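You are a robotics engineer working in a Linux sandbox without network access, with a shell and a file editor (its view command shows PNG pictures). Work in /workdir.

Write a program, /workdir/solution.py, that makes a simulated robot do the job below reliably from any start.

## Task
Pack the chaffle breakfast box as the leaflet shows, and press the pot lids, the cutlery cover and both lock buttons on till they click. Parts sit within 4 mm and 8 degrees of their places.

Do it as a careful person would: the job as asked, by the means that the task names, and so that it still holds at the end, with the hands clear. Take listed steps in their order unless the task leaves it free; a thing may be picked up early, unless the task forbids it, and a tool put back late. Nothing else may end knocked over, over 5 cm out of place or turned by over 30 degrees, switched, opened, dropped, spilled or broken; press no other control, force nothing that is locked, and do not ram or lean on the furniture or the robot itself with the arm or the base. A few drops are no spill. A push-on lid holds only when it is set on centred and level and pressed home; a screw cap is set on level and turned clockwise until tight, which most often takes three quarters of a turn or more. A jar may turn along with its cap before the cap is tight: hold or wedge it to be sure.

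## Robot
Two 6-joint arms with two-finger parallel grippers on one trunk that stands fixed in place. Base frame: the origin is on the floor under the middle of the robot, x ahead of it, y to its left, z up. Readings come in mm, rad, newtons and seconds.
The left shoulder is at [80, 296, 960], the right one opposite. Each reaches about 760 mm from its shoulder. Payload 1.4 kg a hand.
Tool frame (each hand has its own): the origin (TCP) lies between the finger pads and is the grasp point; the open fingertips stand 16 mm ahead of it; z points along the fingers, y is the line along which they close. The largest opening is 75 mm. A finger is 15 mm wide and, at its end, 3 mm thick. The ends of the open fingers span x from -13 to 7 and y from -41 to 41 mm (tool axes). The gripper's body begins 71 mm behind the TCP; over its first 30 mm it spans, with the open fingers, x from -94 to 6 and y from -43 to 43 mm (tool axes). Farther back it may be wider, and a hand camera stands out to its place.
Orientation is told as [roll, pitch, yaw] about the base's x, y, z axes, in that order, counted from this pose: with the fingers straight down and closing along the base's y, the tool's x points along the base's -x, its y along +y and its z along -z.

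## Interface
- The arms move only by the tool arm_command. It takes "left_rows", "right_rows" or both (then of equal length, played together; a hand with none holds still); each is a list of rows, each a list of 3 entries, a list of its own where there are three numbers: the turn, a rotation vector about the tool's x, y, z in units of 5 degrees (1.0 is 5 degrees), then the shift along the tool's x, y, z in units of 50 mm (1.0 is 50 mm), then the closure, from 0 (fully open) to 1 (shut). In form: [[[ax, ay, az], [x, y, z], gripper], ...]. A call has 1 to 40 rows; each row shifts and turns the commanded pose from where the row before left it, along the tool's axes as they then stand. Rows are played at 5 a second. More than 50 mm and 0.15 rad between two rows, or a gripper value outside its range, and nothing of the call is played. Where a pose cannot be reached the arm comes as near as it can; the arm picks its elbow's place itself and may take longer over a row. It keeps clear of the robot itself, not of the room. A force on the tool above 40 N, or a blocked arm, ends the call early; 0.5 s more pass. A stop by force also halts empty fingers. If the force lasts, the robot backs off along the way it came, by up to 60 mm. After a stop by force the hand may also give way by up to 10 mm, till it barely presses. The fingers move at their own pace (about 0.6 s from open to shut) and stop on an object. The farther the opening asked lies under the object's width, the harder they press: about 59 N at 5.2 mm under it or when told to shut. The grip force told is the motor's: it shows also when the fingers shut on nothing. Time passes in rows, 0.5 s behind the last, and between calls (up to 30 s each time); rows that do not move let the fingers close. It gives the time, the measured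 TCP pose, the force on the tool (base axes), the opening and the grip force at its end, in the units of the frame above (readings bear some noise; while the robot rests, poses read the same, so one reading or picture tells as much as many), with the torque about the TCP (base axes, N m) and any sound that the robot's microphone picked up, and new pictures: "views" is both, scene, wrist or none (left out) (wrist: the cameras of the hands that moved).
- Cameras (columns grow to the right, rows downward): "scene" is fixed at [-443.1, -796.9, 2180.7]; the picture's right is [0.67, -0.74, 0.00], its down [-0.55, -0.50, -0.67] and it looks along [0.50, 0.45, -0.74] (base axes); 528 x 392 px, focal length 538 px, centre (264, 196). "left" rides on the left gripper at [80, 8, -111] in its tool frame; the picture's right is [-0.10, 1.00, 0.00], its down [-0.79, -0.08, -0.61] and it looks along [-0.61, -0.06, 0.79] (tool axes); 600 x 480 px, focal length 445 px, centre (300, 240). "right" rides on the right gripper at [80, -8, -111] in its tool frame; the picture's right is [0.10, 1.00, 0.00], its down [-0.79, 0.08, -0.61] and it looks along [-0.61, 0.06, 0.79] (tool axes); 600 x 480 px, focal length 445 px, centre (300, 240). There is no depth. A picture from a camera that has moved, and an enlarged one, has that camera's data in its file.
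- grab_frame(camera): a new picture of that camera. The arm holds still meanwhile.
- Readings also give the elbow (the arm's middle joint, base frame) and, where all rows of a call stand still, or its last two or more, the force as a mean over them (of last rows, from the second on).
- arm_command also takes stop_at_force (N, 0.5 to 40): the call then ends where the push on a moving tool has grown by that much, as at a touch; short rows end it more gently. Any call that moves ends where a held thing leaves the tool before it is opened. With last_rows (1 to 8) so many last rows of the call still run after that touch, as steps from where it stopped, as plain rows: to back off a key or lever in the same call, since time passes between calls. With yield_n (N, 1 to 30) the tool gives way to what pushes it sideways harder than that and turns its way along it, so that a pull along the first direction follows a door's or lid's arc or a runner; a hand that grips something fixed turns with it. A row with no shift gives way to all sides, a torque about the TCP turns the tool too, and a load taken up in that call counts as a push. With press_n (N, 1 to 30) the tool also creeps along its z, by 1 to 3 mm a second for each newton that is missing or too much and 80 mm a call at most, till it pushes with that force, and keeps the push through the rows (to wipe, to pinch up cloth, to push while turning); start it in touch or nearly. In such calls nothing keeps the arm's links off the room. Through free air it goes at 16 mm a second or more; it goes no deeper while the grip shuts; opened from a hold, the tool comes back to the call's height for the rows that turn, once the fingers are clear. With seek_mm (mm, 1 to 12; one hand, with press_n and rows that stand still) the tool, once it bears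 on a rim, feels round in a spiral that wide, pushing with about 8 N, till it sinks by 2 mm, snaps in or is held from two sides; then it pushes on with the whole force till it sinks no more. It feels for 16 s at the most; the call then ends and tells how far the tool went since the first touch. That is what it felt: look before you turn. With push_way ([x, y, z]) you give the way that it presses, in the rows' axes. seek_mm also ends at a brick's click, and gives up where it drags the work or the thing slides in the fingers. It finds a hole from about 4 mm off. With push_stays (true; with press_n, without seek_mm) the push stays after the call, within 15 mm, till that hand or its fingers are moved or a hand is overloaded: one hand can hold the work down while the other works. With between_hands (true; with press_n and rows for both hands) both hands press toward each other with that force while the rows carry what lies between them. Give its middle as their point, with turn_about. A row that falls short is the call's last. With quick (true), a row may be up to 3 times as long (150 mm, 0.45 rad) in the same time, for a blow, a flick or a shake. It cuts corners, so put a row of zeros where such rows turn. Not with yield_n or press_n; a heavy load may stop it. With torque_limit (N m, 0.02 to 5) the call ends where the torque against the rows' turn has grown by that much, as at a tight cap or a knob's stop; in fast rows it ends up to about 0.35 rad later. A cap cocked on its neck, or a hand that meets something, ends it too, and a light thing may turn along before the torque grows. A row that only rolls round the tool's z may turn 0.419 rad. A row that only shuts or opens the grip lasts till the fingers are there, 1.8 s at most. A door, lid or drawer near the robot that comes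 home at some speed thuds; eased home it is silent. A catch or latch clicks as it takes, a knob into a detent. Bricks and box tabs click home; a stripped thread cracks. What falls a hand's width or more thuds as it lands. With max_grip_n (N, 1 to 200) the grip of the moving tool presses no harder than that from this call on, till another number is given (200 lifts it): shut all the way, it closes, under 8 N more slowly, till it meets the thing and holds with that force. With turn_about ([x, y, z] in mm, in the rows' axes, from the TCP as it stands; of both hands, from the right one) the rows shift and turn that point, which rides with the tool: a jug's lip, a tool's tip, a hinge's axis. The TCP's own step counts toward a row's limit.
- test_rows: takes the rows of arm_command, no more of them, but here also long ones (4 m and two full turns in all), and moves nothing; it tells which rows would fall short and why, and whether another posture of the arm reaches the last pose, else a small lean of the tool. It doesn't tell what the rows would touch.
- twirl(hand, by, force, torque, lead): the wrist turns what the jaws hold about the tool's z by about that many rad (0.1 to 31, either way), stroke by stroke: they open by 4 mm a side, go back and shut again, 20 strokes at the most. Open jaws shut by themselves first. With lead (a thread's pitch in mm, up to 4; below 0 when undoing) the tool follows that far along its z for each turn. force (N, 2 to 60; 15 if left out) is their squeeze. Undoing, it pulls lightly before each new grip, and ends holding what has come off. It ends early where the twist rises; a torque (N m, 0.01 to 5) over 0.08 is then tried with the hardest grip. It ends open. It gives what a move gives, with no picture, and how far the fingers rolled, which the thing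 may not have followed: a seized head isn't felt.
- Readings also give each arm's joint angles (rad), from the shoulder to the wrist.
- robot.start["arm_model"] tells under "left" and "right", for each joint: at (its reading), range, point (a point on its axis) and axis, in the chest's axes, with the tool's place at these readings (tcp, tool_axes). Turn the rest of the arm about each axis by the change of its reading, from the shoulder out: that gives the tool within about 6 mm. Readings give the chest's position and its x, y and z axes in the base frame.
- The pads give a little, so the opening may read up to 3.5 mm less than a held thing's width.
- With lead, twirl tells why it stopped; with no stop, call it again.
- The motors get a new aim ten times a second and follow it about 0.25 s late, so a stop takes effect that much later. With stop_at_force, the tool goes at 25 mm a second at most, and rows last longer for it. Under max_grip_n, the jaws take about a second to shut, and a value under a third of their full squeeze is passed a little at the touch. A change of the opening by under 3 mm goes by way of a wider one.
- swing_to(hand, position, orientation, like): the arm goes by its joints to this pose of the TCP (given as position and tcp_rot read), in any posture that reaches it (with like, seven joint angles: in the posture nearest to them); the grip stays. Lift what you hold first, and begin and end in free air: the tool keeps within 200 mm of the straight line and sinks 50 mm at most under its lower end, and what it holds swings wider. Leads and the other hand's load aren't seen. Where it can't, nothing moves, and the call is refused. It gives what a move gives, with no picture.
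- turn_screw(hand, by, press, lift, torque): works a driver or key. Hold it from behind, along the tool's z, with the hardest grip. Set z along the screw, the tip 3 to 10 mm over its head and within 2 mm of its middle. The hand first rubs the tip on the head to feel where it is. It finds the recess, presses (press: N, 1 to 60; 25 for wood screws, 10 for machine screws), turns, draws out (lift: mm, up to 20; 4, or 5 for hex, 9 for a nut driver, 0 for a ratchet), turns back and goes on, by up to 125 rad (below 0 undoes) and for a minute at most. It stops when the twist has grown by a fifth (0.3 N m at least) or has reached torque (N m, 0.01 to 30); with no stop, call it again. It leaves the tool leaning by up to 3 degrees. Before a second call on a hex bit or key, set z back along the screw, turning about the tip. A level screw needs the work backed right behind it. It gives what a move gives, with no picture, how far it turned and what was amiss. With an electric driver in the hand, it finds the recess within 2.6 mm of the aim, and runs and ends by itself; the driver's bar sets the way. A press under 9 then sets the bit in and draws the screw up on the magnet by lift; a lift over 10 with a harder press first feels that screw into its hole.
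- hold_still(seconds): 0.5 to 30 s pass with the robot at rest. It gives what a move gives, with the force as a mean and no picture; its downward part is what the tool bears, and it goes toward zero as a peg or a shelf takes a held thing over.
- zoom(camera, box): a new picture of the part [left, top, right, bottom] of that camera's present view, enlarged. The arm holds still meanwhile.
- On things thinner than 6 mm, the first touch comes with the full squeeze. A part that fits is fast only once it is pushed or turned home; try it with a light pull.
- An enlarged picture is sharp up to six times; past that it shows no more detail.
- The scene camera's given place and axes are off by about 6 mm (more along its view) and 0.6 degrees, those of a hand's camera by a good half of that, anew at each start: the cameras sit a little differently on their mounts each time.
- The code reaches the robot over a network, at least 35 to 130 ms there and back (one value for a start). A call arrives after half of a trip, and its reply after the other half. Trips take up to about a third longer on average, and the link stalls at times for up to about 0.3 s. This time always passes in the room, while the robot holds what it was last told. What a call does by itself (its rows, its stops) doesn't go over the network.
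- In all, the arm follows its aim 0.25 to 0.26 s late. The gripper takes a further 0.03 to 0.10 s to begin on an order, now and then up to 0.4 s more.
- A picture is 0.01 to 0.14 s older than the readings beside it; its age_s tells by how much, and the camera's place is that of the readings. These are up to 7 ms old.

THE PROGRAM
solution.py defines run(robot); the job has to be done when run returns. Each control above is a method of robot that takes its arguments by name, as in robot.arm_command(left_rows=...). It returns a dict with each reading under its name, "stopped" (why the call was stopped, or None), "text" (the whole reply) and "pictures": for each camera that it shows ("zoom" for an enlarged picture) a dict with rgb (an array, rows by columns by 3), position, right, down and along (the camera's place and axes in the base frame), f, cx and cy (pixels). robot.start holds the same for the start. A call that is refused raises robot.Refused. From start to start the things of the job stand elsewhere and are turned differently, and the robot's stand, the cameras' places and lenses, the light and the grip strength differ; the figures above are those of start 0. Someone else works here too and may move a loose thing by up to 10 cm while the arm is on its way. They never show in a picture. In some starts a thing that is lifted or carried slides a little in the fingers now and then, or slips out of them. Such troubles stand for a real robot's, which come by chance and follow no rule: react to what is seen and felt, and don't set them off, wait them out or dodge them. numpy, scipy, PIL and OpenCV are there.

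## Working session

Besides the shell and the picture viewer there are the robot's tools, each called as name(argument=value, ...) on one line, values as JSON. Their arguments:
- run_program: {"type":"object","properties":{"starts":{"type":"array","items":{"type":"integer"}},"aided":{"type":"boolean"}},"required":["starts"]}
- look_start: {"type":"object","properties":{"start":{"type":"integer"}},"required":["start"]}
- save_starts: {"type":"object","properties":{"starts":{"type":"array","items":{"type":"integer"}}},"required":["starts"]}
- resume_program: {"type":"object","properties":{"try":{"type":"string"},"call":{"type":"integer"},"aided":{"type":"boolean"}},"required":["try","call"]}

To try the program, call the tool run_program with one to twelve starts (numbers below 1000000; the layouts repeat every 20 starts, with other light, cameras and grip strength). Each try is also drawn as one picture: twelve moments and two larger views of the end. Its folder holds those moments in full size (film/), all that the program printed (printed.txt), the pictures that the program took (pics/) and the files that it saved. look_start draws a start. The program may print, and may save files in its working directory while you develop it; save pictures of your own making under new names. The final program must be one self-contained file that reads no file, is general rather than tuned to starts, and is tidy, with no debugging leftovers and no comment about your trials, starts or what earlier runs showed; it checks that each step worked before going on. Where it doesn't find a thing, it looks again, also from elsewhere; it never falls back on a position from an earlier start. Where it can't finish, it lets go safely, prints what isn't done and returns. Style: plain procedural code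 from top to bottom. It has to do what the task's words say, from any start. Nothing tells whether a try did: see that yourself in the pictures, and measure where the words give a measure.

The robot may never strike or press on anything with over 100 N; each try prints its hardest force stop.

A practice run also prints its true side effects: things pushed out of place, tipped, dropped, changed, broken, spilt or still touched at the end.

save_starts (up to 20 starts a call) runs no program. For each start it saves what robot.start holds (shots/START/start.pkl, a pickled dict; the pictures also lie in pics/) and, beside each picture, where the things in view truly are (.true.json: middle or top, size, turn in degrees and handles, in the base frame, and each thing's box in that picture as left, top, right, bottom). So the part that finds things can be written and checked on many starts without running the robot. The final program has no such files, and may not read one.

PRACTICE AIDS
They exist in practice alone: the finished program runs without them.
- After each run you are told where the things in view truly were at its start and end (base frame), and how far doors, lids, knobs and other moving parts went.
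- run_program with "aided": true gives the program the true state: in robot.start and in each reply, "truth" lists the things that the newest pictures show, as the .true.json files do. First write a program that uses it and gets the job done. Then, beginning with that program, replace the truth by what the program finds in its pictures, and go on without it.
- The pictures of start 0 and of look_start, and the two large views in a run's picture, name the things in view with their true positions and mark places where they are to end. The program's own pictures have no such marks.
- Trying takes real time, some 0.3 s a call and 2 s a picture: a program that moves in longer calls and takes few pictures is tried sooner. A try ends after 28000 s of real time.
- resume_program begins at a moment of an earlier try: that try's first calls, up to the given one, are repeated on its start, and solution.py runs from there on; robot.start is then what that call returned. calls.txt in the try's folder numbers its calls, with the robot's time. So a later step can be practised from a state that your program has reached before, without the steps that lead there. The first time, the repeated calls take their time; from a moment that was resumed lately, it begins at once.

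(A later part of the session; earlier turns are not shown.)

```bash
cd /workdir; cat src/j_handling.py
```

```text
# ---------------------------------------------------------------- handling a part

SQUEEZE = {'sausage': 25, 'chaffle': 25, 'syrup pot': 35, 'cheese pot': 35}
ENTRY = {'long divider': 58, 'short divider': 58, 'sausage': 9, 'ice pack': 58, 'chaffle': 15, 'syrup pot': 7, 'cheese pot': 7,
         'pot lid': 9, 'lid': 16, 'button': 11, 'fork': 13, 'spoon': 13, 'cover': 10}
PRESSED = ('pot lid', 'button', 'cover')
NUDGES = np.array(sorted(itertools.product(range(-4, 5), (-1.5, 0, 1.5), range(-5, 3)), key=lambda v: norm(np.multiply(v, [1, 2, 1]))))


def hands_for(pose):
    return [hand for hand in SIDE if norm((pose[:3, 3] - shoulder(hand))[:2]) < 800]


def hover_over(hand, tool, least, maps):
    """The lowest pose, at least so far above a tool pose, in which the hand and its load are clear of everything."""
    tools = shift(z=np.r_[np.arange(least, 135, 8), np.arange(least, 0, -8)]) @ tool
    q = solve_joints(hand, tools)
    good = np.flatnonzero(joint_room(hand, q) > 0.005)
    if not len(good):
        return tool
    return tools[good[np.minimum(headroom(hand, q[good], maps), 4).argmax()]]


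def rise(hand, least=HOVER, speed=90.):
    slide(hand, hover_over(hand, tool_pose(hand), least, relief()), speed)


def lower(hand, goal, heights, point=(0, 0, 0)):
    """Goes down by way of heights above a pose until something is in the way; tells how far above the pose it ends."""
    for height in heights:
        slide(hand, shift(z=height) @ goal, 40.)
        left = (apply(tool_pose(hand), [point]) - apply(goal, [point]))[0, 2]
        if left > height + 5.5:
            break
    return left


def press(hand, goal, point, heard):
    """Pushes a point that rides with the tool down, harder and harder, until there has been a new click."""
    arm, aside = ARMS[hand], np.zeros(3)
    for force in (6, 11, 16, 21, 26):
        spot = apply(tool_pose(hand), [point])[0]
        miss = spot - apply(goal, [point])[0]
        aside = aside - 0.5 * miss * [1, 1, 0]
        q = solve_joints(hand, shift(*aside[:2], miss[2]) @ goal)
        if joint_room(hand, q) < 0 or norm(miss[:2]) > 6 or WORLD['heard'] > heard:
            break
        torques = joint_screws(hand, links(hand, q)).T @ np.r_[0, 0, -force, np.cross(spot, [0, 0, -force])]
        aim = np.clip(read_joints(hand, q) + arm['sag'] + torques / STIFFNESS + STICTION * np.tanh(torques / 500), LOW, HIGH)
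        if norm((links(hand, aim)[6] - links(hand, arm['q'])[6])[:3, 3]) > 80:
            break
        send(hand, in_rows(hand, [arm['aim'], aim], 0.15), rest=1)
    slide(hand, shift(z=1) @ goal)


def press_home(part):
    """Presses on top of a part with the shut fingertips; tells whether it clicked."""
    top, maps, heard = centre_of(part) + [0, 0, KINDS[part['kind']]['size'][2] / 2], relief(), WORLD['heard']
    tools = screw(RANDOM.normal(size=(2000, 6)) * [0, 0, 0, 0.3, 0.3, 0]) @ about(2, RANDOM.uniform(0, 2 * np.pi, 2000)) @ about(1, np.pi)
    tools = shift(*top) @ tools @ shift(z=-FINGERTIP)
    marks = {hand: rate(hand, shift(z=8) @ tools, 0., 0., maps, HOVER) for hand in SIDE}
    hand = max(marks, key=lambda h: marks[h].max())
    if not np.isfinite(marks[hand].max()):
        return False
    tool, tip = tools[marks[hand].argmax()], (0, 0, FINGERTIP)
    grip(hand, 0)
    travel(hand, solve_joints(hand, hover_over(hand, tool, 25, maps)), maps)
    settle(hand, shift(z=6) @ tool, 1., 4, point=tip)
    lower(hand, tool, (-3,), tip)
    press(hand, tool, tip, heard)
    rise(hand)
    return WORLD['heard'] > heard


def attach(hand, part, grips, grasp):
    """Notes that a hand holds a part; of the turns that leave the part alike, it is taken to be upright to the hand."""
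    grasps = grasp @ KINDS[part['kind']]['alike']
    part.update(hand=hand, on=None, grasp=grasps[grasps[:, 2, 2].round(3).argmin()], which=grips['which'][0], width=grips['width'][0], seen=False)
    ARMS[hand]['part'] = part


def let_go(hand, spare):
    """Opens the fingers so much wider than their part; where something is in their way, they ease off from it."""
    part = ARMS[hand]['part']
    update_held()
    grip(hand, part['width'] + spare)
    if ARMS[hand]['opening'] < min(part['width'] + spare, FULL_OPENING) - 1.2:
        grip(hand, ARMS[hand]['opening'] - 1)
    ARMS[hand]['part'] = part['hand'] = None


def in_hand(part):
    """The grip in which a part is held, as a table of one."""
    return dict(which=np.array([part['which']]), grip=inverse(part['grasp'])[None], width=np.array([part['width']]), mark=np.zeros(1))


def feels(hand, width):
    """Whether the shut fingers have something of about this width between them."""
    return ARMS[hand]['opening'] > max(width - 8, 0.9)


def check_hold(part):
    """Gives the part up for lost unless it is felt between the fingers."""
    hand = part['hand']
    if not feels(hand, part['width']):
        let_go(hand, 15)
        part['lost'] = True
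        raise Setback(f'the {part["kind"]} is not in the {hand} hand')


def last_look(hand, part, tool, maps):
    """Finds a part anew from close to a tool pose; returns what leads from the hand's computed pose to its true one."""
    views, base = [look_ahead(hand, part, hover_over(hand, tool, HOVER, maps), maps)], part.get('on')
    loose = 1.5 if part['pose'][2, 3] > TABLE + 1.5 and not base or part['kind'] in ('chaffle', 'sausage') else 0.5
    warps, supports = observe(views, bearers(base) + [(part, resting(part, 3, 3, loose))])
    if supports[-1] < (0.55 if 'divider' in part['kind'] else 0.42):
        lowest(part)['lost'] = part['lost'] = True
        raise Setback(f'the {part["kind"]} is not where it was')
    return warps[hand]


def grab(hand, part, grips):
    """Brings the fingers round a part, after a last look at it, and shuts them; returns the part's pose in the hand."""
    name, maps = part['kind'], relief()
    tool, opening = (v[0, 0] for v in taking(part, maps)['tools'](grips, grips['take']))
    on_part, before, width, span = inverse(part['pose']) @ tool, centre_of(part), grips['width'][0], grips['span'][0]
    grip(hand, opening)
    warp = last_look(hand, part, tool, maps)
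    nudges, maps = on_part @ shift(*NUDGES.T * (1 if KINDS[name]['size'][2] > 40 else 0.3)), relief()
    serves = (comfort(hand, inverse(warp) @ part['pose'] @ nudges) > 0) & (clearance(part['pose'] @ nudges, np.full(len(nudges), opening), maps) > 0)
    if not serves.any() or norm(centre_of(part) - before) > 25:
        raise Setback(f'the {name} has shifted')
    on_part = nudges[serves.argmax()]
    goal = inverse(warp) @ part['pose'] @ on_part
    hover = hover_over(hand, goal, HOVER, maps)
    if norm(unscrew(inverse(tool_pose(hand)) @ hover) * [1, 1, 1, 100, 100, 100]) > 10:
        travel(hand, solve_joints(hand, hover), maps)
    depth = max(apply(part['pose'], KINDS[name]['hull'])[:, 2].max() - apply(goal, fingers(opening))[:, 2].min(), 0)
    settle(hand, shift(z=min(depth + 4, HOVER)) @ goal, 1.2, 3)
    if lower(hand, goal, np.linspace(depth, 0, int(depth / 14) + 2)[1:]) > 5:
        raise Setback(f'the fingers met something beside the {name}')
    settle(hand, goal, 1., 3, 30.)
    grip(hand, 0, min(SQUEEZE.get(name, 200), 200 if grips['sound'][0] else 15))
    turn = unscrew(inverse(grips['grip'][0]) @ grips['tool'][0]) * np.clip((span - ARMS[hand]['opening']) / max(span - width - 2, 0.1), 0, 1)
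    grasp = screw(unscrew(inverse(tool_pose(hand)) @ goal) * [1, 0, 1, 0, 1, 0]) @ screw(turn) @ inverse(on_part)
    pushed = lowest(part) if lowest(part)['kind'] == 'stand' else part
    follow(pushed, upright(tool_pose(hand) @ grasp @ inverse(part['pose']), centre_of(part)) @ pushed['pose'])
    if not feels(hand, width) or ARMS[hand]['opening'] > span + 5:
        grip(hand, opening)
        raise Setback(f'the fingers did not shut on the {name}')
    attach(hand, part, grips, grasp)
    return grasp


def upright(move, point):
    """What is left of a move if a point keeps its height and only turns about the vertical count."""
    return shift(*apply(move, [point])[0, :2], 0) @ about(2, unscrew(move)[5]) @ shift(*-point[:2], 0)


def pick_up(hand, part, grips):
    """Lifts a part. One that has to turn into the fingers is held lightly until it hangs free."""
    grab(hand, part, grips)
    if not grips['sound'][0]:
        slide(hand, hover_over(hand, tool_pose(hand), 30 if 'divider' in part['kind'] else 12, [WORLD['fixtures']]), 30.)
        grip(hand, 0, SQUEEZE.get(part['kind'], 40))
    rise(hand, HOVER if grips['sound'][0] else 25, 60.)
    check_hold(part)
    part['seen'] = find_in_hand(part, [take(hand)])


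def drag(hand, tool, load, pose):
    """Draws what the hand holds over the table, which brings a load to a pose, and lets go."""
    handle = ARMS[hand]['part']
    before = handle['pose']
    try:
        slide(hand, shift(z=1) @ tool, 45.)
        settle(hand, tool, 1.5, 2, 30.)
    finally:
        let_go(hand, 12)
        handle['pose'] = before
        follow(load, pose)
    rise(hand)


def fetch(part):
    """Turns the stand with a far divider toward the arm and draws it nearer, though not far from its place."""
    stand, maps = part['on'], relief()
    options = [(hand, handle, picks(hand, handle, maps)) for handle in riders(stand) for hand in hands_for(handle['pose'])]
    hand, handle, grips = max(options, key=lambda option: top_mark(option[2]))
    if not len(grips['mark']):
        raise Setback(f'no hand can get hold of the {part["kind"]}')
    place = stand.setdefault('place', stand['pose'])
    grasp = grab(hand, handle, some_of(grips, [0]))
    handle['on'] = stand
    handle_on, part_on = (inverse(stand['pose']) @ p['pose'] for p in (handle, part))
    if ARMS[hand]['opening'] < grips['width'][0] + 3:
        grip(hand, 0)
    middle = centre_of(stand)[:2]
    ahead, turn = RANDOM.uniform([0, -1], [1, 1], (2500, 2)).T * RANDOM.choice([0.4, 1], 2500)
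    ahead[0] = turn[0] = 0
    across = stand['pose'][:2, 1] * np.sign(stand['pose'][:2, 1] @ (shoulder(hand)[:2] - middle))
    moves = (about(2, 0.3 * turn)[:, :2, :2] @ across) * 45 * ahead[:, None]
    poses = shift(*(middle + moves).T, 0) @ about(2, 0.6 * turn) @ shift(*-middle, 0) @ stand['pose']
    away, strayed = (poses @ part_on)[:, :2, 3] - shoulder(hand)[:2], unscrew(inverse(place) @ poses)
    askew = np.arccos(np.minimum(abs((unit(away) * (poses @ part_on)[:, :2, 0]).sum(1)), 1))
    worth = -np.maximum(norm(away), 490) / 25 - 2 * askew * np.clip((norm(away) - 500) / 80, 0, 1) - 0.2 * abs(turn)
    worth -= np.maximum(norm(strayed[:, :2]) - 38, 0) + np.maximum(abs(strayed[:, 5]) / DEG - 22, 0)
    tools, start = poses @ handle_on @ inverse(grasp), tool_pose(hand)
    cloud, maps = with_riders(stand)['cloud'], relief([stand, *riders(stand)])
    for share in (1, 0.75, 0.5, 0.25):
        some = np.flatnonzero(np.isfinite(worth))
        between = start @ screw(share * unscrew(inverse(start) @ tools[some]))
        free = above(shift(z=3) @ stand['pose'] @ screw(share * unscrew(inverse(stand['pose']) @ poses[some])), cloud, maps[1]) > 0
        free &= (comfort(hand, between) > 0) & (comfort(hand, shift(z=HOVER * (share == 1)) @ between) > 0)
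        free[free] = clearance(shift(z=2) @ between[free], np.full(free.sum(), grips['width'][0] + 12 * (share == 1)), maps) > 0
        worth[some[~free]] = -np.inf
    best = worth.argmax()
    drag(hand, tools[best] if np.isfinite(worth[best]) else start, stand, poses[best])
    look_for(stand)


def hand_over(part, plan):
    """Passes a part to the other hand."""
    giver, name, grips = part['hand'], part['kind'], plan['taken']
    taker, maps, width, back = OTHER[giver], relief(), grips['width'][0], backing(name, grips['grip'][0])
    grip(taker, width + 18)
    travel(giver, solve_joints(giver, plan['pose'] @ inverse(part['grasp'])), maps)
    travel(taker, solve_joints(taker, plan['pose'] @ grips['grip'][0] @ shift(z=-back - 30)), maps, rest=1)
    views, before = [take(giver), take(taker)], inverse(part['grasp'])
    check_hold(part)
    find_in_hand(part, views)
    warps, _ = observe(views, [(part, gripped(part))])
    if norm(unscrew(part['grasp'] @ before) * [1, 1, 1, 30, 30, 30]) > 6:
        raise Setback(f'the {name} has slid in the fingers')
    goal = inverse(warps[taker]) @ warps[giver] @ part['pose'] @ grips['grip'][0]
    there = all(norm(settle(taker, goal @ shift(z=-way), 1.2, 4, 40.)) < 4 for way in (back, 0))
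    if there:
        grip(taker, 0, SQUEEZE.get(name, 200))
    if not there or not feels(taker, width) or ARMS[taker]['opening'] > width + 5:
        grip(taker, width + 18)
        withdraw(taker, back + 30)
        raise Setback(f'the {taker} hand did not get the {name}')
    back = backing(name, inverse(part['grasp']))
    let_go(giver, 14)
    attach(taker, part, grips, inverse(grips['grip'][0]))
    withdraw(giver, back + 30)
    travel(giver, home(giver), maps)
    check_hold(part)


def withdraw(hand, way):
    """Goes back along the fingers, so far or as far as the arm can."""
    tools = tool_pose(hand) @ shift(z=-np.arange(way, 0, -5))
    slide(hand, tools[(joint_room(hand, solve_joints(hand, tools)) > 0).argmax()], 80.)


def way_down(part, task):
    """The best way of setting a part down as it is held, in a table that is empty if there is none."""
    best = with_task(part['hand'], in_hand(part), task, more=6)
    if len(best['mark']):
        best = together(best, with_task(part['hand'], in_hand(part), task, best['leave'], more=4))
    return best_of(best, 1)


def look_at_both(hand, part, busy):
    """Pictures of a part from both hands; if it is held, also of where it will be at the given joint angles."""
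    update_held()
    cloud = KINDS[part['kind']]['cloud']
    cloud = cloud[::len(cloud) // 20 + 1]
    spots = np.vstack([apply(links(hand, q)[6] @ part['grasp'], cloud) for q in busy] if part['hand'] else [apply(part['pose'], cloud)])
    return watch(OTHER[hand], spots + [0, 0, 1], busy, around(part)) + [take(hand)]


def set_down(part, task, way, base=None):
    """Sets a held part down: into a seat on a base, or on the table."""
    hand, name = part['hand'], part['kind']
    pose, drop = task['poses'](way)[0], task['drop'](way)[0]
    seat = inverse(base['pose']) @ pose if base else pose
    entry = max(ENTRY[name] if base else 0, drop)
    maps, heard = relief(), WORLD['heard']
    tool = shift(z=drop) @ pose @ inverse(part['grasp'])
    travel(hand, solve_joints(hand, hover_over(hand, tool, max(task['lift'] - drop, 10), maps)), maps, rest=1)
    for attempt in range(6):
        before = inverse(part['grasp'])
        both = base or attempt or not part['seen']
        views = look_at_both(hand, part, [true_joints(hand), solve_joints(hand, tool)]) if both else [take(hand)]
        check_hold(part)
        part['seen'] = find_in_hand(part, views, 0.85 if attempt else 0.7)
        if not part['seen'] and base and attempt:
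            part['astray'] = True
            raise Setback(f'the {name} is not to be seen in the hand')
        warps, supports = observe(views, bearers(base) + [(part, gripped(part))])
        if base and max(supports[:2 if base['kind'] == 'lid' else 1]) < 0.4:
            WORLD['box']['lost'] = True
            raise Setback('the box is not where it was')
        slid = norm(unscrew(part['grasp'] @ before) * [1, 1, 1, 40, 40, 40]) > 5
        goal = inverse(warps[hand]) @ (base['pose'] if base else np.eye(4)) @ seat @ inverse(part['grasp'])
        if comfort(hand, shift(z=drop) @ goal) < 0 or slid and not np.isfinite(task['judge'](hand, in_hand(part), way)).all():
            raise Setback(f'the {name} has slid in the fingers')
        goal = shift(*RANDOM.normal(size=2) * 0.4 * max(attempt - 1, 0)) @ goal
        point = apply(part['grasp'], [KINDS[name]['middle']])[0]
        settle(hand, shift(z=entry + 4) @ goal, 0.6 if base else 2., 9, 50., point)
        end = drop if drop > 0.5 else -3.5
        heights = [h for h in (entry - 2, entry - 7, *np.linspace(entry - 7, end, int(entry / 16) + 2)[1:-1]) if h > end + 2] + [end]
        left = lower(hand, goal, heights, point)
        if left < (drop + 3 if base else 7) or name in PRESSED and base:
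            break
        slide(hand, shift(z=max(entry, left) + 10) @ goal)
        if attempt and not base and part['seen']:
            stamp(WORLD['fixtures'], moved(pose, [solid(block(-25, 25, -25, 25, 0, left))]))
            raise Setback(f'something is in the way of the {name}')
    else:
        rise(hand, 10)
        raise Setback(f'the {name} does not go in')
    if name in PRESSED and base:
        press(hand, goal, point, heard)
    elif drop <= 0.5:
        slide(hand, shift(z=(tool_pose(hand) - goal)[2, 3]) @ goal)
    let_go(hand, RELEASE.get(name, 4) if base else 10)
    part.update(pose=(base['pose'] if base else np.eye(4)) @ seat, on=base, seat=seat, clicked=WORLD['heard'] > heard)
    rise(hand, 40)
```

```bash
cd /workdir; cat src/k_job.py
```

```text
# ---------------------------------------------------------------- the job

# The leaflet's steps in their order: the part, what it goes on, and its seat there.
STEPS = ([('long divider', 'box', shift(z=FLOOR) @ about(2, np.pi / 2))]
         + [('short divider', 'box', shift(x, y, FLOOR)) for x, y in zip((-55, 55), DIVIDER_ROWS)]
         + [('sausage', 'box', shift(55.2, y, FLOOR + 0.2)) for y in SAUSAGE_ROWS[::-1]]
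         + [('ice pack', 'box', shift(-55.2, 66.2, FLOOR))]
         + [('chaffle', 'box', shift(-55.2, y, FLOOR)) for y in CHAFFLE_ROWS]
         + [(pot, 'box', shift(x, RING_ROW, FLOOR)) for pot, x in zip(('syrup pot', 'cheese pot'), RINGS)]
         + [('pot lid', pot, shift(z=29)) for pot in ('syrup pot', 'cheese pot')]
         + [('lid', 'box', shift(z=RIM))]
         + [('button', 'box', shift(x, 0, RIM + 4.9)) for x in PINS]
         + [('fork', 'lid', shift(0, 11.8, 4.2)), ('spoon', 'lid', shift(0, -11.8, 4.2)), ('cover', 'lid', shift(z=7.3))])
FLAT = ('dividers', 'lid', 'ice pack', 'rack', 'cover', 'board', 'cheese pot', 'syrup pot', 'fork', 'spoon', 'pot lid', 'button')
FIXED = ('rack', 'board', 'stand')


def lacking(name):
    return max(sum(step[0] == name for step in STEPS), 1) - sum(part['kind'] == name for part in PARTS)


def take_stock():
    """Looks over the table and finds all that is on it."""
    y, PARTS[1:] = WORLD['box']['pose'][1, 3], []
    views = survey((260, y - 520), (830, y + 600))
    map_table(views)
    low, high = table_corners()
    for names, flat in ((FLAT, True), (('ice pack', 'chaffle', 'sausage'), False)):
        for name in filter(lacking, names):
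            PARTS.extend(dict(kind=name, pose=pose, hand=None) for pose in find(name, views, low - 40, high + 40, lacking(name), flat))
        if flat:
            recalibrate(views, list(PARTS))
    for stand in [part for part in PARTS if part['kind'] == 'dividers']:
        stand['kind'] = 'stand'
        PARTS.extend(dict(kind=name, pose=stand['pose'] @ pose, hand=None, on=stand) for name, pose in IN_STAND)
    for name, _, _ in STEPS:
        if lacking(name):
            PARTS.append(dict(kind=name, pose=None, hand=None))
            look_for(PARTS[-1])


def choose_pick(part, task):
    """The hand and the grip for picking a part up, if any: one that can set it down too, or else pass it on."""
    name, maps, options = part['kind'], relief(), []
    taken = {hand: leavings(hand, name, task) for hand in SIDE}
    for hand in hands_for(part['pose']):
        grips = picks(hand, part, maps)
        if len(grips['mark']):
            options.append((top_mark(grips) - 20, hand, grips))
            if len(taken[hand]['mark']) and grips['sound'][0]:
                both = improved(hand, name, varied(grips, 250), [taking(part, maps), task])
                options.append((top_mark(both), hand, both))
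    for mark, hand, grips in list(options):
        hope = mark + 20 + top_mark(taken[OTHER[hand]]) - 8
        if 'leave' not in grips and grips['sound'][:1].any() and hope > max(option[0] for option in options) and KINDS[name]['size'][0] > 60:
            plan = plan_handover(hand, name, grips, taken[OTHER[hand]], maps)
            if plan:
                options.append((plan['mark'] - 9.5, hand, plan['given']))
    if not options:
        return None, None
    _, hand, grips = max(options, key=lambda option: (option[2]['sound'][:1].any(), option[0]))
    return hand, some_of(grips, [0])


def park(part, hands):
    """Stands a held part on the table, within reach of one of the hands."""
    task = parking(part, relief(), hands)
    way = way_down(part, task)
    if not len(way['mark']):
        raise Setback(f'there is no way to set the {part["kind"]} down')
    set_down(part, task, way['leave'])


def change_grip(part, task, direct):
    """Passes a held part on, or stands it on the table, if that makes for a better grip; tells whether it did."""
    hand, name, maps = part['hand'], part['kind'], relief()
    taken, large = leavings(OTHER[hand], name, task), KINDS[name]['size'][0] > 60
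    if large and top_mark(taken) - 7.5 > top_mark(direct):
        plan = plan_handover(hand, name, in_hand(part), taken, maps)
        if plan and plan['taken']['mark'][0] - 7.5 > top_mark(direct):
            hand_over(part, plan)
            return True
    if len(direct['mark']):
        return False
    if 'divider' in name or part['which'] and name != 'lid':
        grips = best_of(square_grips(name, 1500))
        plan = plan_handover(hand, name, in_hand(part), some_of(grips, grips['which'] == 0), maps)
        if plan:
            hand_over(part, plan)
            return True
    park(part, [hand if top_mark(leavings(hand, name, task)) > top_mark(taken) else OTHER[hand]])
    return True


def recover(trouble):
    """Gets the hands clear after a setback and finds what has been lost."""
    print('trying again, because', trouble)
    for hand, arm in ARMS.items():
        update_held()
        part = arm['part']
        if part and not feels(hand, part['width']):
            part['lost'] = True
            let_go(hand, 15)
        elif part and part.pop('astray', False):
            park(part, [hand])
            part['lost'] = True
        if headroom(hand, true_joints(hand)[None], relief())[0] < 0:
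            rise(hand, 20)
    for hand, arm in ARMS.items():
        if not arm['part'] and arm_gap(hand, true_joints(hand)) < 60:
            travel(hand, home(hand))
    for part in PARTS:
        if part is WORLD['box'] and part['pose'] is None:
            return
        if part.get('lost') or part['pose'] is None:
            look_for(part)
            part['lost'] = False


def persist(action, *arguments, tries=10):
    """Does an action, and tries it anew after each setback."""
    trouble = None
    for _ in range(tries):
        try:
            if trouble:
                recover(trouble)
            return action(*arguments)
        except TROUBLES as setback:
            trouble = setback
    raise trouble


def take_up(part, task_for):
    """Picks a part up with a task in mind; a far divider is first drawn near enough for a sound grip."""
    while True:
        hand, grips = choose_pick(part, task_for(relief([part])))
        if hand and grips['sound'][0] or lowest(part)['kind'] != 'stand' or part.get('fetches', 0) >= 4:
            break
        fetch(part)
        part['fetches'] = part.get('fetches', 0) + 1
    if not hand:
        part['lost'] = True
        raise Setback(f'no hand can get hold of the {part["kind"]}')
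    pick_up(hand, part, grips)


def deliver(part, task_for, base=None):
    """Takes a part to where a task wants it, changing the grip on the way if need be; returns the hand that left it."""
    for _ in range(4):
        if not part['hand']:
            take_up(part, task_for)
        hand, task = part['hand'], task_for(relief())
        way = way_down(part, task)
        if top_mark(way) > 2.5 or not change_grip(part, task, way):
            set_down(part, task, way['leave'], base)
            return hand
    raise Setback(f'no grip serves for the {part["kind"]}')


def box_goal():
    """Where the box is within easy reach with few things in the way, and those things."""
    box, others = WORLD['box']['pose'], standing([WORLD['box']])
    dx, dy = (v.ravel() for v in np.meshgrid(np.arange(0., -200, -5), np.arange(-100., 101, 10)))
    corners = apply(shift(dx, dy) @ box, panel(-55, 55, -65, 65, 0))[..., :2]
    far = np.min([norm(corners - shoulder(hand)[:2]) for hand in SIDE], 0).max(1)
    costs = (np.maximum(far - 500, 0) / 18) ** 2 + np.hypot(dx, dy) / 300 + 0.3 * (np.hypot(dx, dy) > 0)
    costs[box[0, 3] + dx - 105 < table_corners()[0][0]] = np.inf
    waiting = [part for part in others if not part.get('done')]
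    for name, on, seat in STEPS:
        for part in [part for part in waiting if part['kind'] == name and on == 'box'][:1]:
            waiting = [other for other in waiting if other is not part]
            reaches = {hand: norm((centre_of(part) - shoulder(hand))[:2]) for hand in SIDE}
            hands = [hand for hand in SIDE if reaches[hand] <= max(580, min(reaches.values()))]
            far = np.min([norm(((shift(dx, dy) @ box @ seat)[:, :3, 3] - shoulder(hand))[:, :2]) for hand in hands], 0)
            costs += np.clip((far - 550) / 60, 0, 1) * (2 if 'divider' in name else 0.8)
    shares, in_way = np.linspace(0.2, 1, 5)[:, None], []
    for part in others:
        points = apply(part['pose'], KINDS[part['kind']]['cloud'])
        local = abs(apply(inverse(shift(dx * shares, dy * shares) @ box), points)[..., :2]) - [111 + 24 * (points[:, 2].max() > TABLE + 48), 83]
        gaps = local.max(-1).min(-1)
        in_way.append((gaps.min(0) < min(6, gaps[:, dx ** 2 + dy ** 2 == 0].min() - 1)) | (gaps[-1] < (6 if part['kind'] in FIXED else 15)))
        costs += in_way[-1] * (100 if part['kind'] in FIXED or 'divider' in part['kind'] else 1 + KINDS[part['kind']]['size'][0] / 150)
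    k = costs.argmin()
    return shift(dx[k], dy[k]) @ box, [part for part, hit in zip(others, in_way) if hit[k] and part['kind'] not in FIXED]


def drag_box(goal):
    """Draws the box over the table by its wall."""
    box, maps, options = WORLD['box'], relief(), []
    move = shift(*(goal - box['pose'])[:2, 3], 0)
    for hand in [hand for hand in SIDE if not ARMS[hand]['part']]:
        grips = picks(hand, box, maps)
        ease = comfort(hand, move @ box['pose'] @ grips['tool'])
        options.append((hand, best_of({**grips, 'mark': np.where(ease > 0.2, grips['mark'] + ease, -np.inf)}, 1)))
    hand, grips = max(options, key=lambda option: top_mark(option[1]))
    if not len(grips['mark']):
        raise Setback('no hand can get hold of the box')
    grab(hand, box, grips)
    drag(hand, move @ tool_pose(hand), box, move @ box['pose'])
    last_look(hand, box, tool_pose(hand) @ shift(z=HOVER), relief())


def bring_box_near():
    """Draws the box to where the arms reach into all of it, having put aside what is in the way."""
    box = WORLD['box']
    goal, in_way = box_goal()
    if norm((goal - box['pose'])[:2, 3]) > 8:
        lane = [solid(np.vstack([apply(pose, block(-135, 135, -95, 95, 0, RIM)) for pose in (box['pose'], goal)]))]
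        for part in [arm['part'] for arm in ARMS.values() if arm['part'] and in_way] + in_way:
            deliver(part, lambda maps: parking(part, maps, list(SIDE), lane))
        drag_box(goal)
    box['place'] = box['pose']


def seat_error(part, pose):
    """How far (mm) and by what angle (degrees) a part is off its seat; of cutlery, the roll is not judged."""
    shape = KINDS[part['kind']]
    turns = unscrew(inverse(pose) @ part['pose'] @ shape['alike'])[:, 3:] * [part['kind'] not in RELEASE, 1, 1]
    return centre_of(part) - apply(pose, [shape['middle']])[0], norm(turns).min() / DEG


def in_seat(part, pose):
    miss, angle = seat_error(part, pose)
    return norm(np.maximum(miss, [-99, -99, 0])) < 3.4 and angle < 7


def check_seat(hand, part, seat):
    """Looks from both hands whether a part that has just been let go sits as it should."""
    views = look_at_both(hand, part, [true_joints(hand)])
    seated, free = (fit_widely(part, views, resting(part, 3, 4, loose), part['pose'])[2] for loose in (0.6, 4))
    prior = resting(part, 3, 4, 0.6 if seated > min(free - 0.1, 0.7) else 4)
    if observe(views, bearers(part['on']) + [(part, prior)])[1][-1] < 0.35:
        part.update(lost=True, on=None)
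        raise Setback(f'the {part["kind"]} is not in its seat')
    if not in_seat(part, part['on']['pose'] @ seat):
        raise Setback(f'the {part["kind"]} sits askew')


def pack(part, base, seat):
    """Puts a part into its seat, unless it has just been found there, and presses it home if it is to click."""
    name = part['kind']
    if part.pop('found', False) and not part['hand'] and in_seat(part, base['pose'] @ seat):
        part.update(on=base, seat=seat)
    else:
        hand = deliver(part, lambda maps: seating(part, base['pose'] @ seat, maps), base)
        if name not in PRESSED or not part['clicked']:
            check_seat(hand, part, seat)
    if name in PRESSED and not part.get('clicked') and not press_home(part):
        part['presses'] = part.get('presses', 0) + 1
        if part['presses'] < 2 or seat_error(part, base['pose'] @ seat)[0][2] > 1:
            raise Setback(f'the {name} has not clicked')
    part['done'] = True


def do_step(name, on, seat):
    """One step of the leaflet, with the part of its kind that is best to be had."""
    box, base = WORLD['box'], next(part for part in PARTS if part['kind'] == on)
    if 'place' not in box or norm((box['pose'] - box['place'])[:2, 3]) > 25:
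        bring_box_near()

    def distance(part):
        return min(norm(centre_of(part) - shoulder(hand)) for hand in SIDE) * (-1 if 'divider' in name else 1)
    part = min((part for part in PARTS if part['kind'] == name and not part.get('done')),
               key=lambda part: (not part['hand'], part.get('on') is not base, distance(part)))
    if name == 'lid' and not part['hand'] and part['pose'][1, 0] > 0:
        part['pose'] = part['pose'] @ about(2, np.pi)
    pack(part, base, seat)


def make_ready():
    """Finds the box, calibrates both arms on it and takes stock of the table."""
    persist(find_box)
    for hand in ('right', 'left'):
        persist(calibrate_arm, hand)
        persist(travel, hand, home(hand))
    persist(take_stock, tries=3)


def make_safe():
    """Sets down what the hands hold and takes them clear of the table."""
    for hand, arm in ARMS.items():
        with contextlib.suppress(*TROUBLES):
            if arm['part']:
                persist(park, arm['part'], [hand], tries=2)
        with contextlib.suppress(*TROUBLES):
            grip(hand, max(arm['opening'], 30))
            arm['part'] = None
            if headroom(hand, true_joints(hand)[None], relief())[0] < 0:
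                rise(hand, 20)
            travel(hand, home(hand))


def run(robot):
    left = list(STEPS)
    try:
        begin(robot)
        make_ready()
        while left:
            persist(do_step, *left[0])
            left.pop(0)
    except TROUBLES as trouble:
        print('stopped, because', trouble)
    make_safe()
    print('not in place: ' + ', '.join(step[0] for step in left) if left else 'the box is packed')
```

```bash
cd /workdir; cat src/h_grips.py
```

```text
# ---------------------------------------------------------------- choosing grips

PAD = np.array([(x, 0, z) for z in np.arange(14, -11, -2.5) for x in np.arange(3, max(-13, 0.92 * z - 19), -2.5)])
FACE_CENTRE = np.array([100, 70])


def pinch(width, corners, enough, frame=np.eye(4), merit=0.):
    """Two opposite faces of a part, across the y of a frame; enough is the area (mm2) that holds well."""
    face = np.zeros(2 * FACE_CENTRE[::-1], np.float32)
    cv2.fillConvexPoly(face, cv2.convexHull(np.round(corners + FACE_CENTRE).astype(np.int32)), 1)
    return dict(width=width, face=cv2.blur(face, (3, 3)), points=cv2.findNonZero(face)[:, 0] - FACE_CENTRE,
                enough=enough, frame=frame, merit=merit)


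def area(x0, x1, z0, z1):
    return block(x0, x1, 0, 0, z0, z1)[:, ::2]


def lying_pinch(height, length, thick):
    """Across the height of a plate that has fallen over."""
    return pinch(height, area(-length / 2, length / 2, -thick / 2, thick / 2), 10 * thick, shift(z=height / 2) @ about(0, np.pi / 2), -1.)


PINCHES = {
    'long divider': [pinch(3, area(-77, 77, 2, 53), 200), lying_pinch(54, 150, 6)],
    'short divider': [pinch(3, area(-50, 50, 2, 53), 200), lying_pinch(54, 96, 6)],
    'chaffle': [pinch(12.8, 43 * np.c_[np.cos(np.linspace(0, np.pi)), np.sin(np.linspace(0, np.pi))], 170), lying_pinch(46.4, 12, 9)],
    'ice pack': [pinch(24, area(-41, 41, 5, 48), 140), lying_pinch(53, 80, 13)],
    'sausage': [pinch(19.8, area(-36, 36, 8, 12), 50)],
    'syrup pot': [pinch(38.2, area(-2, 2, 1, 37), 70)], 'cheese pot': [pinch(38.2, area(-2, 2, 1, 37), 70)],
    'pot lid': [pinch(45.2, area(-2, 2, 1, 9), 32)], 'button': [pinch(20, area(-2, 2, 1, 12), 42)],
    'fork': [pinch(10.8, area(-65, 18, 2, 8), 50)], 'spoon': [pinch(10.8, area(-65, 18, 2, 8), 50)],
    'cover': [pinch(57.2, area(-78, 78, 1, 11), 90)],
    'lid': [pinch(49.6, area(-75, 75, 5, 16), 100)] + [pinch(2.6, area(-40, 40, 5, 16), 100, shift(y=y), -2.) for y in (-23.5, 23.5)],
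    'box': [pinch(9.5, area(-4.7, 4.7, 25, 54), 130, shift(y=s * 78.1)) for s in (1, -1)]
    + [pinch(2.5, area(30 * e, 95 * e, 30, 61), 220, shift(y=s * 81.5)) for s in (1, -1) for e in (1, -1)]}
SLANTED = {'long divider': 1., 'short divider': 1., 'chaffle': 1.2, 'ice pack': 1.2, 'sausage': 0.8,
           'lid': 0.3, 'cover': 0.15, 'fork': 0.4, 'spoon': 0.4}
DROPS = {'sausage': (0, 8), 'ice pack': (0, 26), 'fork': (6, 11), 'spoon': (6, 11), 'chaffle': (0, 8)}
RELEASE = {'fork': 3, 'spoon': 3}
LEVEL_MERIT = np.array([-np.inf, 0, 1.4, 2.3, 2.8, 3.])
HOVER = 45.


def shape_grips(name, which, tools):
    """Centres tool poses, in the part's frame, between the faces of their pinches and tells how well they hold.

    A tool may come at a slant; 'grip' is its pose once the part has turned into the fingers.
    A grip is 'sound' if the part may be lifted with it.
    """
    count = len(tools)
    out = dict(which=which, tool=tools.copy(), grip=tools.copy(), sound=np.zeros(count, bool),
               span=np.zeros(count), width=np.zeros(count), mark=np.zeros(count))
    for k, faces in enumerate(PINCHES[name]):
        these = which == k
        local = inverse(faces['frame']) @ tools[these]
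        pads, sign = apply(local, PAD), np.sign(local[:, 1, 1])
        across = local[:, :3, 1] * sign[:, None]
        reaches, areas, middle = [], [], 0
        for s in (1, -1):
            way = (s * faces['width'] / 2 - pads[..., 1]) / across[:, 1:2]
            hits = pads[..., ::2] + way[..., None] * across[:, None, ::2]
            touch = lookup(faces['face'], hits + FACE_CENTRE)
            reaches.append(np.where(touch > 0.3, s * way, -200).max(1, initial=-200))
            areas.append(touch.sum(1) * 6.25)
            middle = middle + (touch * hits[..., 0]).sum(1) / (2 * touch.sum(1) + 1e-6)
        local[:, :3, 3] += across * (reaches[0] - reaches[1])[:, None] / 2
        slant, hold = np.arccos(np.minimum(across[:, 1], 1)), np.minimum(*areas) / faces['enough']
        square = screw(np.c_[0 * across, unit(np.cross(across, [0, 1, 0])) * slant[:, None]]) @ local
        square[:, :3, 3] = local[:, :3, 3] * [1, 0, 1]
        lever = abs(middle - apply(inverse(faces['frame']), [KINDS[name]['middle']])[0, 0])
        out['tool'][these], out['grip'][these] = faces['frame'] @ local, faces['frame'] @ square
        out['span'][these], out['width'][these] = sum(reaches), faces['width']
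        out['sound'][these] = (hold > 0.6) & (slant < (0.08 if 'divider' in name else 0.22))
        out['mark'][these] = np.where((hold > 0.25) & (slant < SLANTED.get(name, 0) + 0.01),
                                      faces['merit'] + 4 * np.minimum(hold, 1) - lever / 30 - 3 * slant, -np.inf)
    return out


def some_of(table, rows):
    return {key: column[rows] for key, column in table.items()}


def together(*tables):
    return {key: np.concatenate([table[key] for table in tables]) for key in tables[0]}


def best_of(table, count=None):
    order = np.argsort(-table['mark'])
    return some_of(table, order[np.isfinite(table['mark'][order])][:count])


def spots_on(name, which):
    """Poses on the upper faces of pinches."""
    spots = np.zeros((len(which), 4, 4))
    for k, faces in enumerate(PINCHES[name]):
        x, z = faces['points'][RANDOM.integers(len(faces['points']), size=(2, (which == k).sum()))].T
        spots[which == k] = faces['frame'] @ shift(x[:, 0], 0, z.max(1))
    return spots


def pad_spots(count):
    return shift(*-PAD[RANDOM.integers(len(PAD) // 2, size=count)].T)


def square_grips(name, count):
    """Grips that come square to the faces."""
    which = RANDOM.integers(len(PINCHES[name]), size=count)
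    turns = about(1, np.pi + RANDOM.uniform(-1.3, 1.3, count) * RANDOM.choice([0.3, 1], count)) @ about(2, RANDOM.choice([0, np.pi], count))
    return shape_grips(name, which, spots_on(name, which) @ turns @ pad_spots(count))


def slanting_grips(hand, part, count=20000):
    """Grips that come from where the arm can reach."""
    name, away, batches = part['kind'], (centre_of(part) - shoulder(hand))[:2], []
    least = np.arcsin(np.clip((norm(away) - 600) / 240, 0, 0.75))
    while len(batches) < 15 and sum(np.isfinite(batch['mark']).sum() for batch in batches) < 1500:
        which = RANDOM.integers(len(PINCHES[name]), size=count)
        yaw, lean, roll = RANDOM.uniform([-1.3, least, -2.1], [1.3, 1.3, 2.1], (count, 3)).T
        yaw = np.arctan2(away[1], away[0]) + yaw * RANDOM.choice([0.4, 1], count)
        tools, spots = about(2, yaw) @ about(1, -lean) @ about(2, roll) @ about(1, np.pi), part['pose'] @ spots_on(name, which)
        tools[:, :3, 3] = spots[:, :3, 3]
        good = np.flatnonzero(abs((tools[:, :3, 1] * spots[:, :3, 1]).sum(1)) > np.cos(SLANTED[name]))
        tools, which = tools[good] @ pad_spots(len(good)), which[good]
        good = np.flatnonzero(tools[:, 2, 3] + (tools[:, 2, :3] @ np.vstack(BODY + CAMERA).T).min(1) > TABLE + 2)
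        good = good[comfort(hand, tools[good]) > 0][:3000]
        batches.append(shape_grips(name, which[good], inverse(part['pose']) @ tools[good]))
    return together(*batches)


def comfort(hand, tools, q=None):
    """How easily the arm takes tool poses: 1 with room to spare, below 0 where it cannot."""
    q = solve_joints(hand, tools) if q is None else q
    reach = 516 * (np.cos(0.09) - np.cos((np.nan_to_num(q[..., 2]) - 0.24) / 2))
    return np.minimum(np.minimum(joint_room(hand, q) / 0.15, reach / 20), 1)


def rate(hand, tools, openings, worth, maps, lift):
    """Marks for tool poses at which to take or leave a part, coming from and going to a height above."""
    shape = tools.shape[:-2]
    tools, openings, worth = tools.reshape(-1, 4, 4), np.broadcast_to(openings, shape).ravel(), np.broadcast_to(worth, shape).ravel()
    marks, worth = np.full(len(tools), -np.inf), worth - np.arccos(np.clip(-tools[:, 2, 2], -1, 1)) ** 2
    some = np.flatnonzero(np.isfinite(worth) & (tools[:, 2, 2] < -0.25))
    for height in (lift, 0):
        q = solve_joints(hand, shift(z=height) @ tools[some])
        ease = comfort(hand, None, q)
        worth[some] += ease
        some, q = some[ease > 0.1], q[ease > 0.1]
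    marks[some] = worth[some] + LEVEL_MERIT[clearance(tools[some], openings[some], maps)] - 0.12 * abs(q - true_joints(hand))[:, 5]
    cramped = np.isfinite(marks[some]) & (norm((tools[some, :3, 3] - shoulder(hand))[:, :2]) < 370)
    marks[some[cramped][body_gap(hand, q[cramped]) < 0]] = -np.inf
    return marks.reshape(shape)


def spin_of(name, numbers):
    """Turns about a part's spin axis, chosen by numbers from 0 to 1."""
    shape = KINDS[name]
    angles = {2: 2 * np.pi * numbers, 0: 0.7 * (2 * numbers - 1) * abs(2 * numbers - 1), None: 0 * numbers}[shape['spin']]
    return shift(*shape['middle']) @ about(shape['spin'] or 0, angles) @ shift(*-shape['middle'])


def taking(part, maps):
    """The task of picking a part up. A way of doing it: the spin of the grip about the part, and the opening."""
    name = part['kind']

    def tools_for(grips, ways):
        return (part['pose'] @ spin_of(name, ways[:, 0]) @ grips['tool'][:, None],
                np.minimum(grips['span'][:, None] + 7 + 22 * ways[:, 1].clip(0, 1), FULL_OPENING))

    def judge(hand, grips, ways):
        tools, openings = tools_for(grips, ways)
        tipping = abs((part['pose'] @ (grips['tool'] - grips['grip']))[:, 2, 1:2])
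        return rate(hand, tools, openings, -(6 if 'divider' in name else 0 if name == 'sausage' else 3) * tipping - openings / 60, maps, HOVER)
    return dict(key='take', judge=judge, tools=tools_for, size=2, count=4 if KINDS[name]['spin'] is None else 40)


def seating(part, seat, maps):
    """The task of setting a part into its seat. A way of doing it: its spin, its end for end, the height to let go from."""
    name, lift = part['kind'], max(25., TABLE + RIM + 14 - seat[2, 3])

    def drop_for(ways):
        return np.interp(ways[:, 2], (0.23, 1), DROPS.get(name, (0, 0)))

    def poses_for(ways):
        return seat @ about(2, np.pi * (ways[:, 1] > 0.5) * KINDS[name]['flip']) @ spin_of(name, ways[:, 0])

    def judge(hand, grips, ways):
        tools = shift(z=drop_for(ways)) @ poses_for(ways) @ grips['grip'][:, None]
        worth = -0.15 * drop_for(ways) - 3 * (ways[:, 1] > 0.5) * (name == 'lid')
        return rate(hand, tools, grips['width'][:, None] + (0 if name in RELEASE else 4), worth, maps, lift)
    return dict(key='leave', judge=judge, drop=drop_for, poses=poses_for, size=3, lift=lift,
                count=40 if KINDS[name]['spin'] is not None else 12 if name in DROPS else 4)


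def parking(part, maps, hands, reserved=()):
    """The task of standing a part on a free spot within reach of one of the hands. A way of doing it: turn and place."""
    shape, here = KINDS[part['kind']], centre_of(part)[:2]
    taken = np.where(WORLD['table'], maps[0], 2 * TABLE)
    stamp(taken, reserved)
    room = cv2.distanceTransform((taken < TABLE + 2).astype(np.uint8), cv2.DIST_L2, 3)
    spots = np.argwhere(room[::5, ::5] > 16 + shape['size'][1] / 2) * 5 + ORIGIN
    spots = spots[np.argsort(np.min([np.maximum(norm(spots - shoulder(h)[:2]), 480) for h in hands], 0) + norm(spots - here) / 5)[:2500]]

    def poses_for(ways):
        x, y = spots[(ways[:, 1] % 1 * len(spots)).astype(int)].T
        return shift(x, y, TABLE) @ about(2, 2 * np.pi * ways[:, 0])

    def judge(hand, grips, ways):
        poses = poses_for(ways)
        free = room[cells(apply(poses, shape['cloud']))].min(1)
        far = np.min([norm(poses[:, :2, 3] - shoulder(h)[:2]) for h in hands], 0)
        worth = np.where(free > 14, np.minimum(free, 35) / 12 - 3, -np.inf) - np.maximum(far - 480, 0) / 30 - norm(poses[:, :2, 3] - here) / 400
        return rate(hand, poses @ grips['grip'][:, None], grips['width'][:, None] + 10, worth, maps, HOVER)
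    return dict(key='leave', judge=judge, drop=lambda ways: 0 * ways[:, 0], poses=poses_for, size=2, lift=HOVER, count=240)


def with_task(hand, grips, task, known=None, more=1):
    """The grips that serve for a task as well, each with its best way of doing it; known ways are varied."""
    count = task['count'] * more
    ways = (RANDOM.permuted(np.indices((count, task['size']))[0], axis=0) + RANDOM.random((count, task['size']))) / count
    if known is not None:
        varied = known[RANDOM.integers(len(known), size=count // 3)]
        ways = np.vstack([known[:2], varied + RANDOM.normal(size=varied.shape) * RANDOM.choice([0.015, 0.1], varied.shape), ways[:count // 4 + 1]])
    marks = task['judge'](hand, grips, ways)
    return best_of({**grips, 'mark': grips['mark'] + marks.max(1), task['key']: ways[marks.argmax(1)]})


def improved(hand, name, grips, tasks, rounds=3):
    """Of the grips and of variations of the best, those that serve for all the tasks, the best first."""
    grips = best_of(grips)
    for task in tasks:
        grips = with_task(hand, grips, task)
    for turn in range(rounds if len(grips['mark']) else 0):
        parents = some_of(grips, (RANDOM.random(200) ** 2 * min(len(grips['mark']), 16)).astype(int))
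        slanting = abs(parents['tool'] - parents['grip']).max((1, 2)) > 0.005
        moves = RANDOM.normal(size=(200, 6)) * [5, 0, 3, 0.1, 0.16, 0.1] * RANDOM.choice([0.25, 1], (200, 1)) * 0.8 ** turn
        moves[~slanting, 3::2] = 0
        children = shape_grips(name, parents['which'], parents['tool'] @ screw(moves))
        children = best_of(some_of(children, children['sound'] >= parents['sound']))
        for task in tasks:
            children = with_task(hand, children, task, grips[task['key']][:8])
        grips = best_of(together(grips, children))
    return grips


def top_mark(grips):
    return grips['mark'].max(initial=-np.inf)


def sound_first(grips):
    return some_of(grips, grips['sound']) if grips['sound'].any() else grips


def picks(hand, part, maps):
    """The ways for a hand to get hold of a part, the best first; only the sound ones if there are any."""
    name, task = part['kind'], taking(part, maps)
    grips = sound_first(improved(hand, name, square_grips(name, 300 if KINDS[name]['spin'] is not None else 1500), [task]))
    if name in SLANTED and not (top_mark(grips) > 7 and grips['sound'][0]):
        grips = best_of(together(grips, improved(hand, name, slanting_grips(hand, part), [task], rounds=8)))
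    return sound_first(grips)


def leavings(hand, name, task):
    """The grips with which a hand can set a part down, the best first."""
    return sound_first(improved(hand, name, square_grips(name, 20000 // max(task['count'], 25)), [task], rounds=2))


# ---------------------------------------------------------------- passing a part from hand to hand

HAND_BALLS = np.array([(x, s * y, z, r, s) for s in (1, -1) for x, y, z, r in
                       ((-2, 1, 10, 7), (-7, 2, -1, 11), (-13, 4, -17, 18), (-12, 8, -42, 19), (-40, 8, -48, 22))]
                      + [(x, y, -82, 42, 0) for x in (-22, -66) for y in (-31, 31)]
                      + [(-44, 0, -130, 36, 0), (-44, 0, -175, 40, 0), (86, 0, -120, 27, 0), (35, 0, -120, 22, 0)], float)


def hand_balls(tools, openings):
    return apply(tools, HAND_BALLS[:, :3] + np.multiply.outer(openings, HAND_BALLS[:, 4:] * [0, 0.5, 0]))


def backing(name, grip):
    """How far back along its fingers a hand must go from a grip for them to be clear of the part."""
    return FINGERTIP + 6 - apply(inverse(grip), KINDS[name]['hull'])[:, 2].min()


def varied(grips, count):
    """The best grips, leaving out those that are much like a better one."""
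    for step in (5, 7, 10, 14, 20):
        keys = np.c_[grips['which'], grips['grip'][:, :3, 3] / step, grips['grip'][:, :3, 2] * 28 / step, grips['grip'][:, :3, 1]].round()
        rows = np.sort(np.unique(keys, axis=0, return_index=True)[1])
        if len(rows) < 1.5 * count:
            break
    return some_of(grips, rows[:count])


def plan_handover(hand, name, given, taken, maps):
    """The best pair of grips for giving and for taking a part, with the part's pose in the air; None if there is none."""
    given, other, shape = varied(given, 50), OTHER[hand], KINDS[name]
    taken = varied(taken, 4000 // (len(given['mark']) + 4))
    turns = shape['alike'][::9 if shape['spin'] is not None else 1]
    taken = together(*[{**taken, 'grip': turn @ taken['grip']} for turn in turns])
    radii, giver, gaps = HAND_BALLS[:, 3], hand_balls(given['grip'], given['width']).astype(np.float32), np.inf
    for back in (0, 25):
        taker = hand_balls(taken['grip'] @ shift(z=-back), taken['width'] + 18).astype(np.float32)
        gaps = np.minimum(gaps, [(norm(taker[:, :, None] - balls) - radii[:, None] - radii).min((1, 2)) for balls in giver])
        body = (norm(taker[:, 10:, None] - shape['cloud']) - radii[10:, None]).min((1, 2))
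        gaps = np.where(body > 0, gaps, -1)
    marks = np.where(gaps > 3, given['mark'][:, None] + taken['mark'] + np.minimum(gaps, 12) / 6, -np.inf)
    for _ in range(12):
        i, j = np.unravel_index(marks.argmax(), marks.shape)
        if not np.isfinite(marks[i, j]):
            break
        poses = shift(*RANDOM.uniform([300, -160, TABLE + 110], [480, 160, TABLE + 240], (12000, 3)).T)
        poses[:, :3, :3] = Rotation.from_quat(RANDOM.normal(size=(len(poses), 4))).as_matrix()
        ease = np.ones(len(poses))
        for h, tool, spare in ((hand, given['grip'][i], 5), (other, taken['grip'][j], 30)):
            for back in (0, backing(name, tool) + spare):
                ease = np.minimum(ease, comfort(h, poses @ tool @ shift(z=-back)))
                poses, ease = poses[ease > 0.5], ease[ease > 0.5]
        q, other_q = solve_joints(hand, poses @ given['grip'][i]), solve_joints(other, poses @ taken['grip'][j])
        a, b = balls(hand, q), balls(other, other_q)
        apart = norm(a[:, :, None] - b[:, None]) - ARM_BALLS[:, 4:] - ARM_BALLS[:, 4]
        room = np.min([apart[:, :10].min((1, 2)), apart[:, :, :10].min((1, 2)), body_gap(hand, q) + 10, body_gap(other, other_q) + 10,
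                       arm_gap(other, other_q, home(hand)) - 30, headroom(hand, q, maps), headroom(other, other_q, maps), above(poses, shape['cloud'], maps[-1])], 0)
        if (room > 20).any():
            worth = np.where(room > 20, ease + np.minimum(room, 50) / 50 - (poses[:, 2, 3] - TABLE) / 150, -np.inf)
            return dict(given=some_of(given, [i]), taken=some_of(taken, [j]), pose=poses[worth.argmax()], mark=marks[i, j])
        marks -= 0.3 * np.outer(given['grip'][:, :3, 2] @ given['grip'][i, :3, 2] > 0.95, taken['grip'][:, :3, 2] @ taken['grip'][j, :3, 2] > 0.95)
        marks[i, j] = -np.inf
    return None
```

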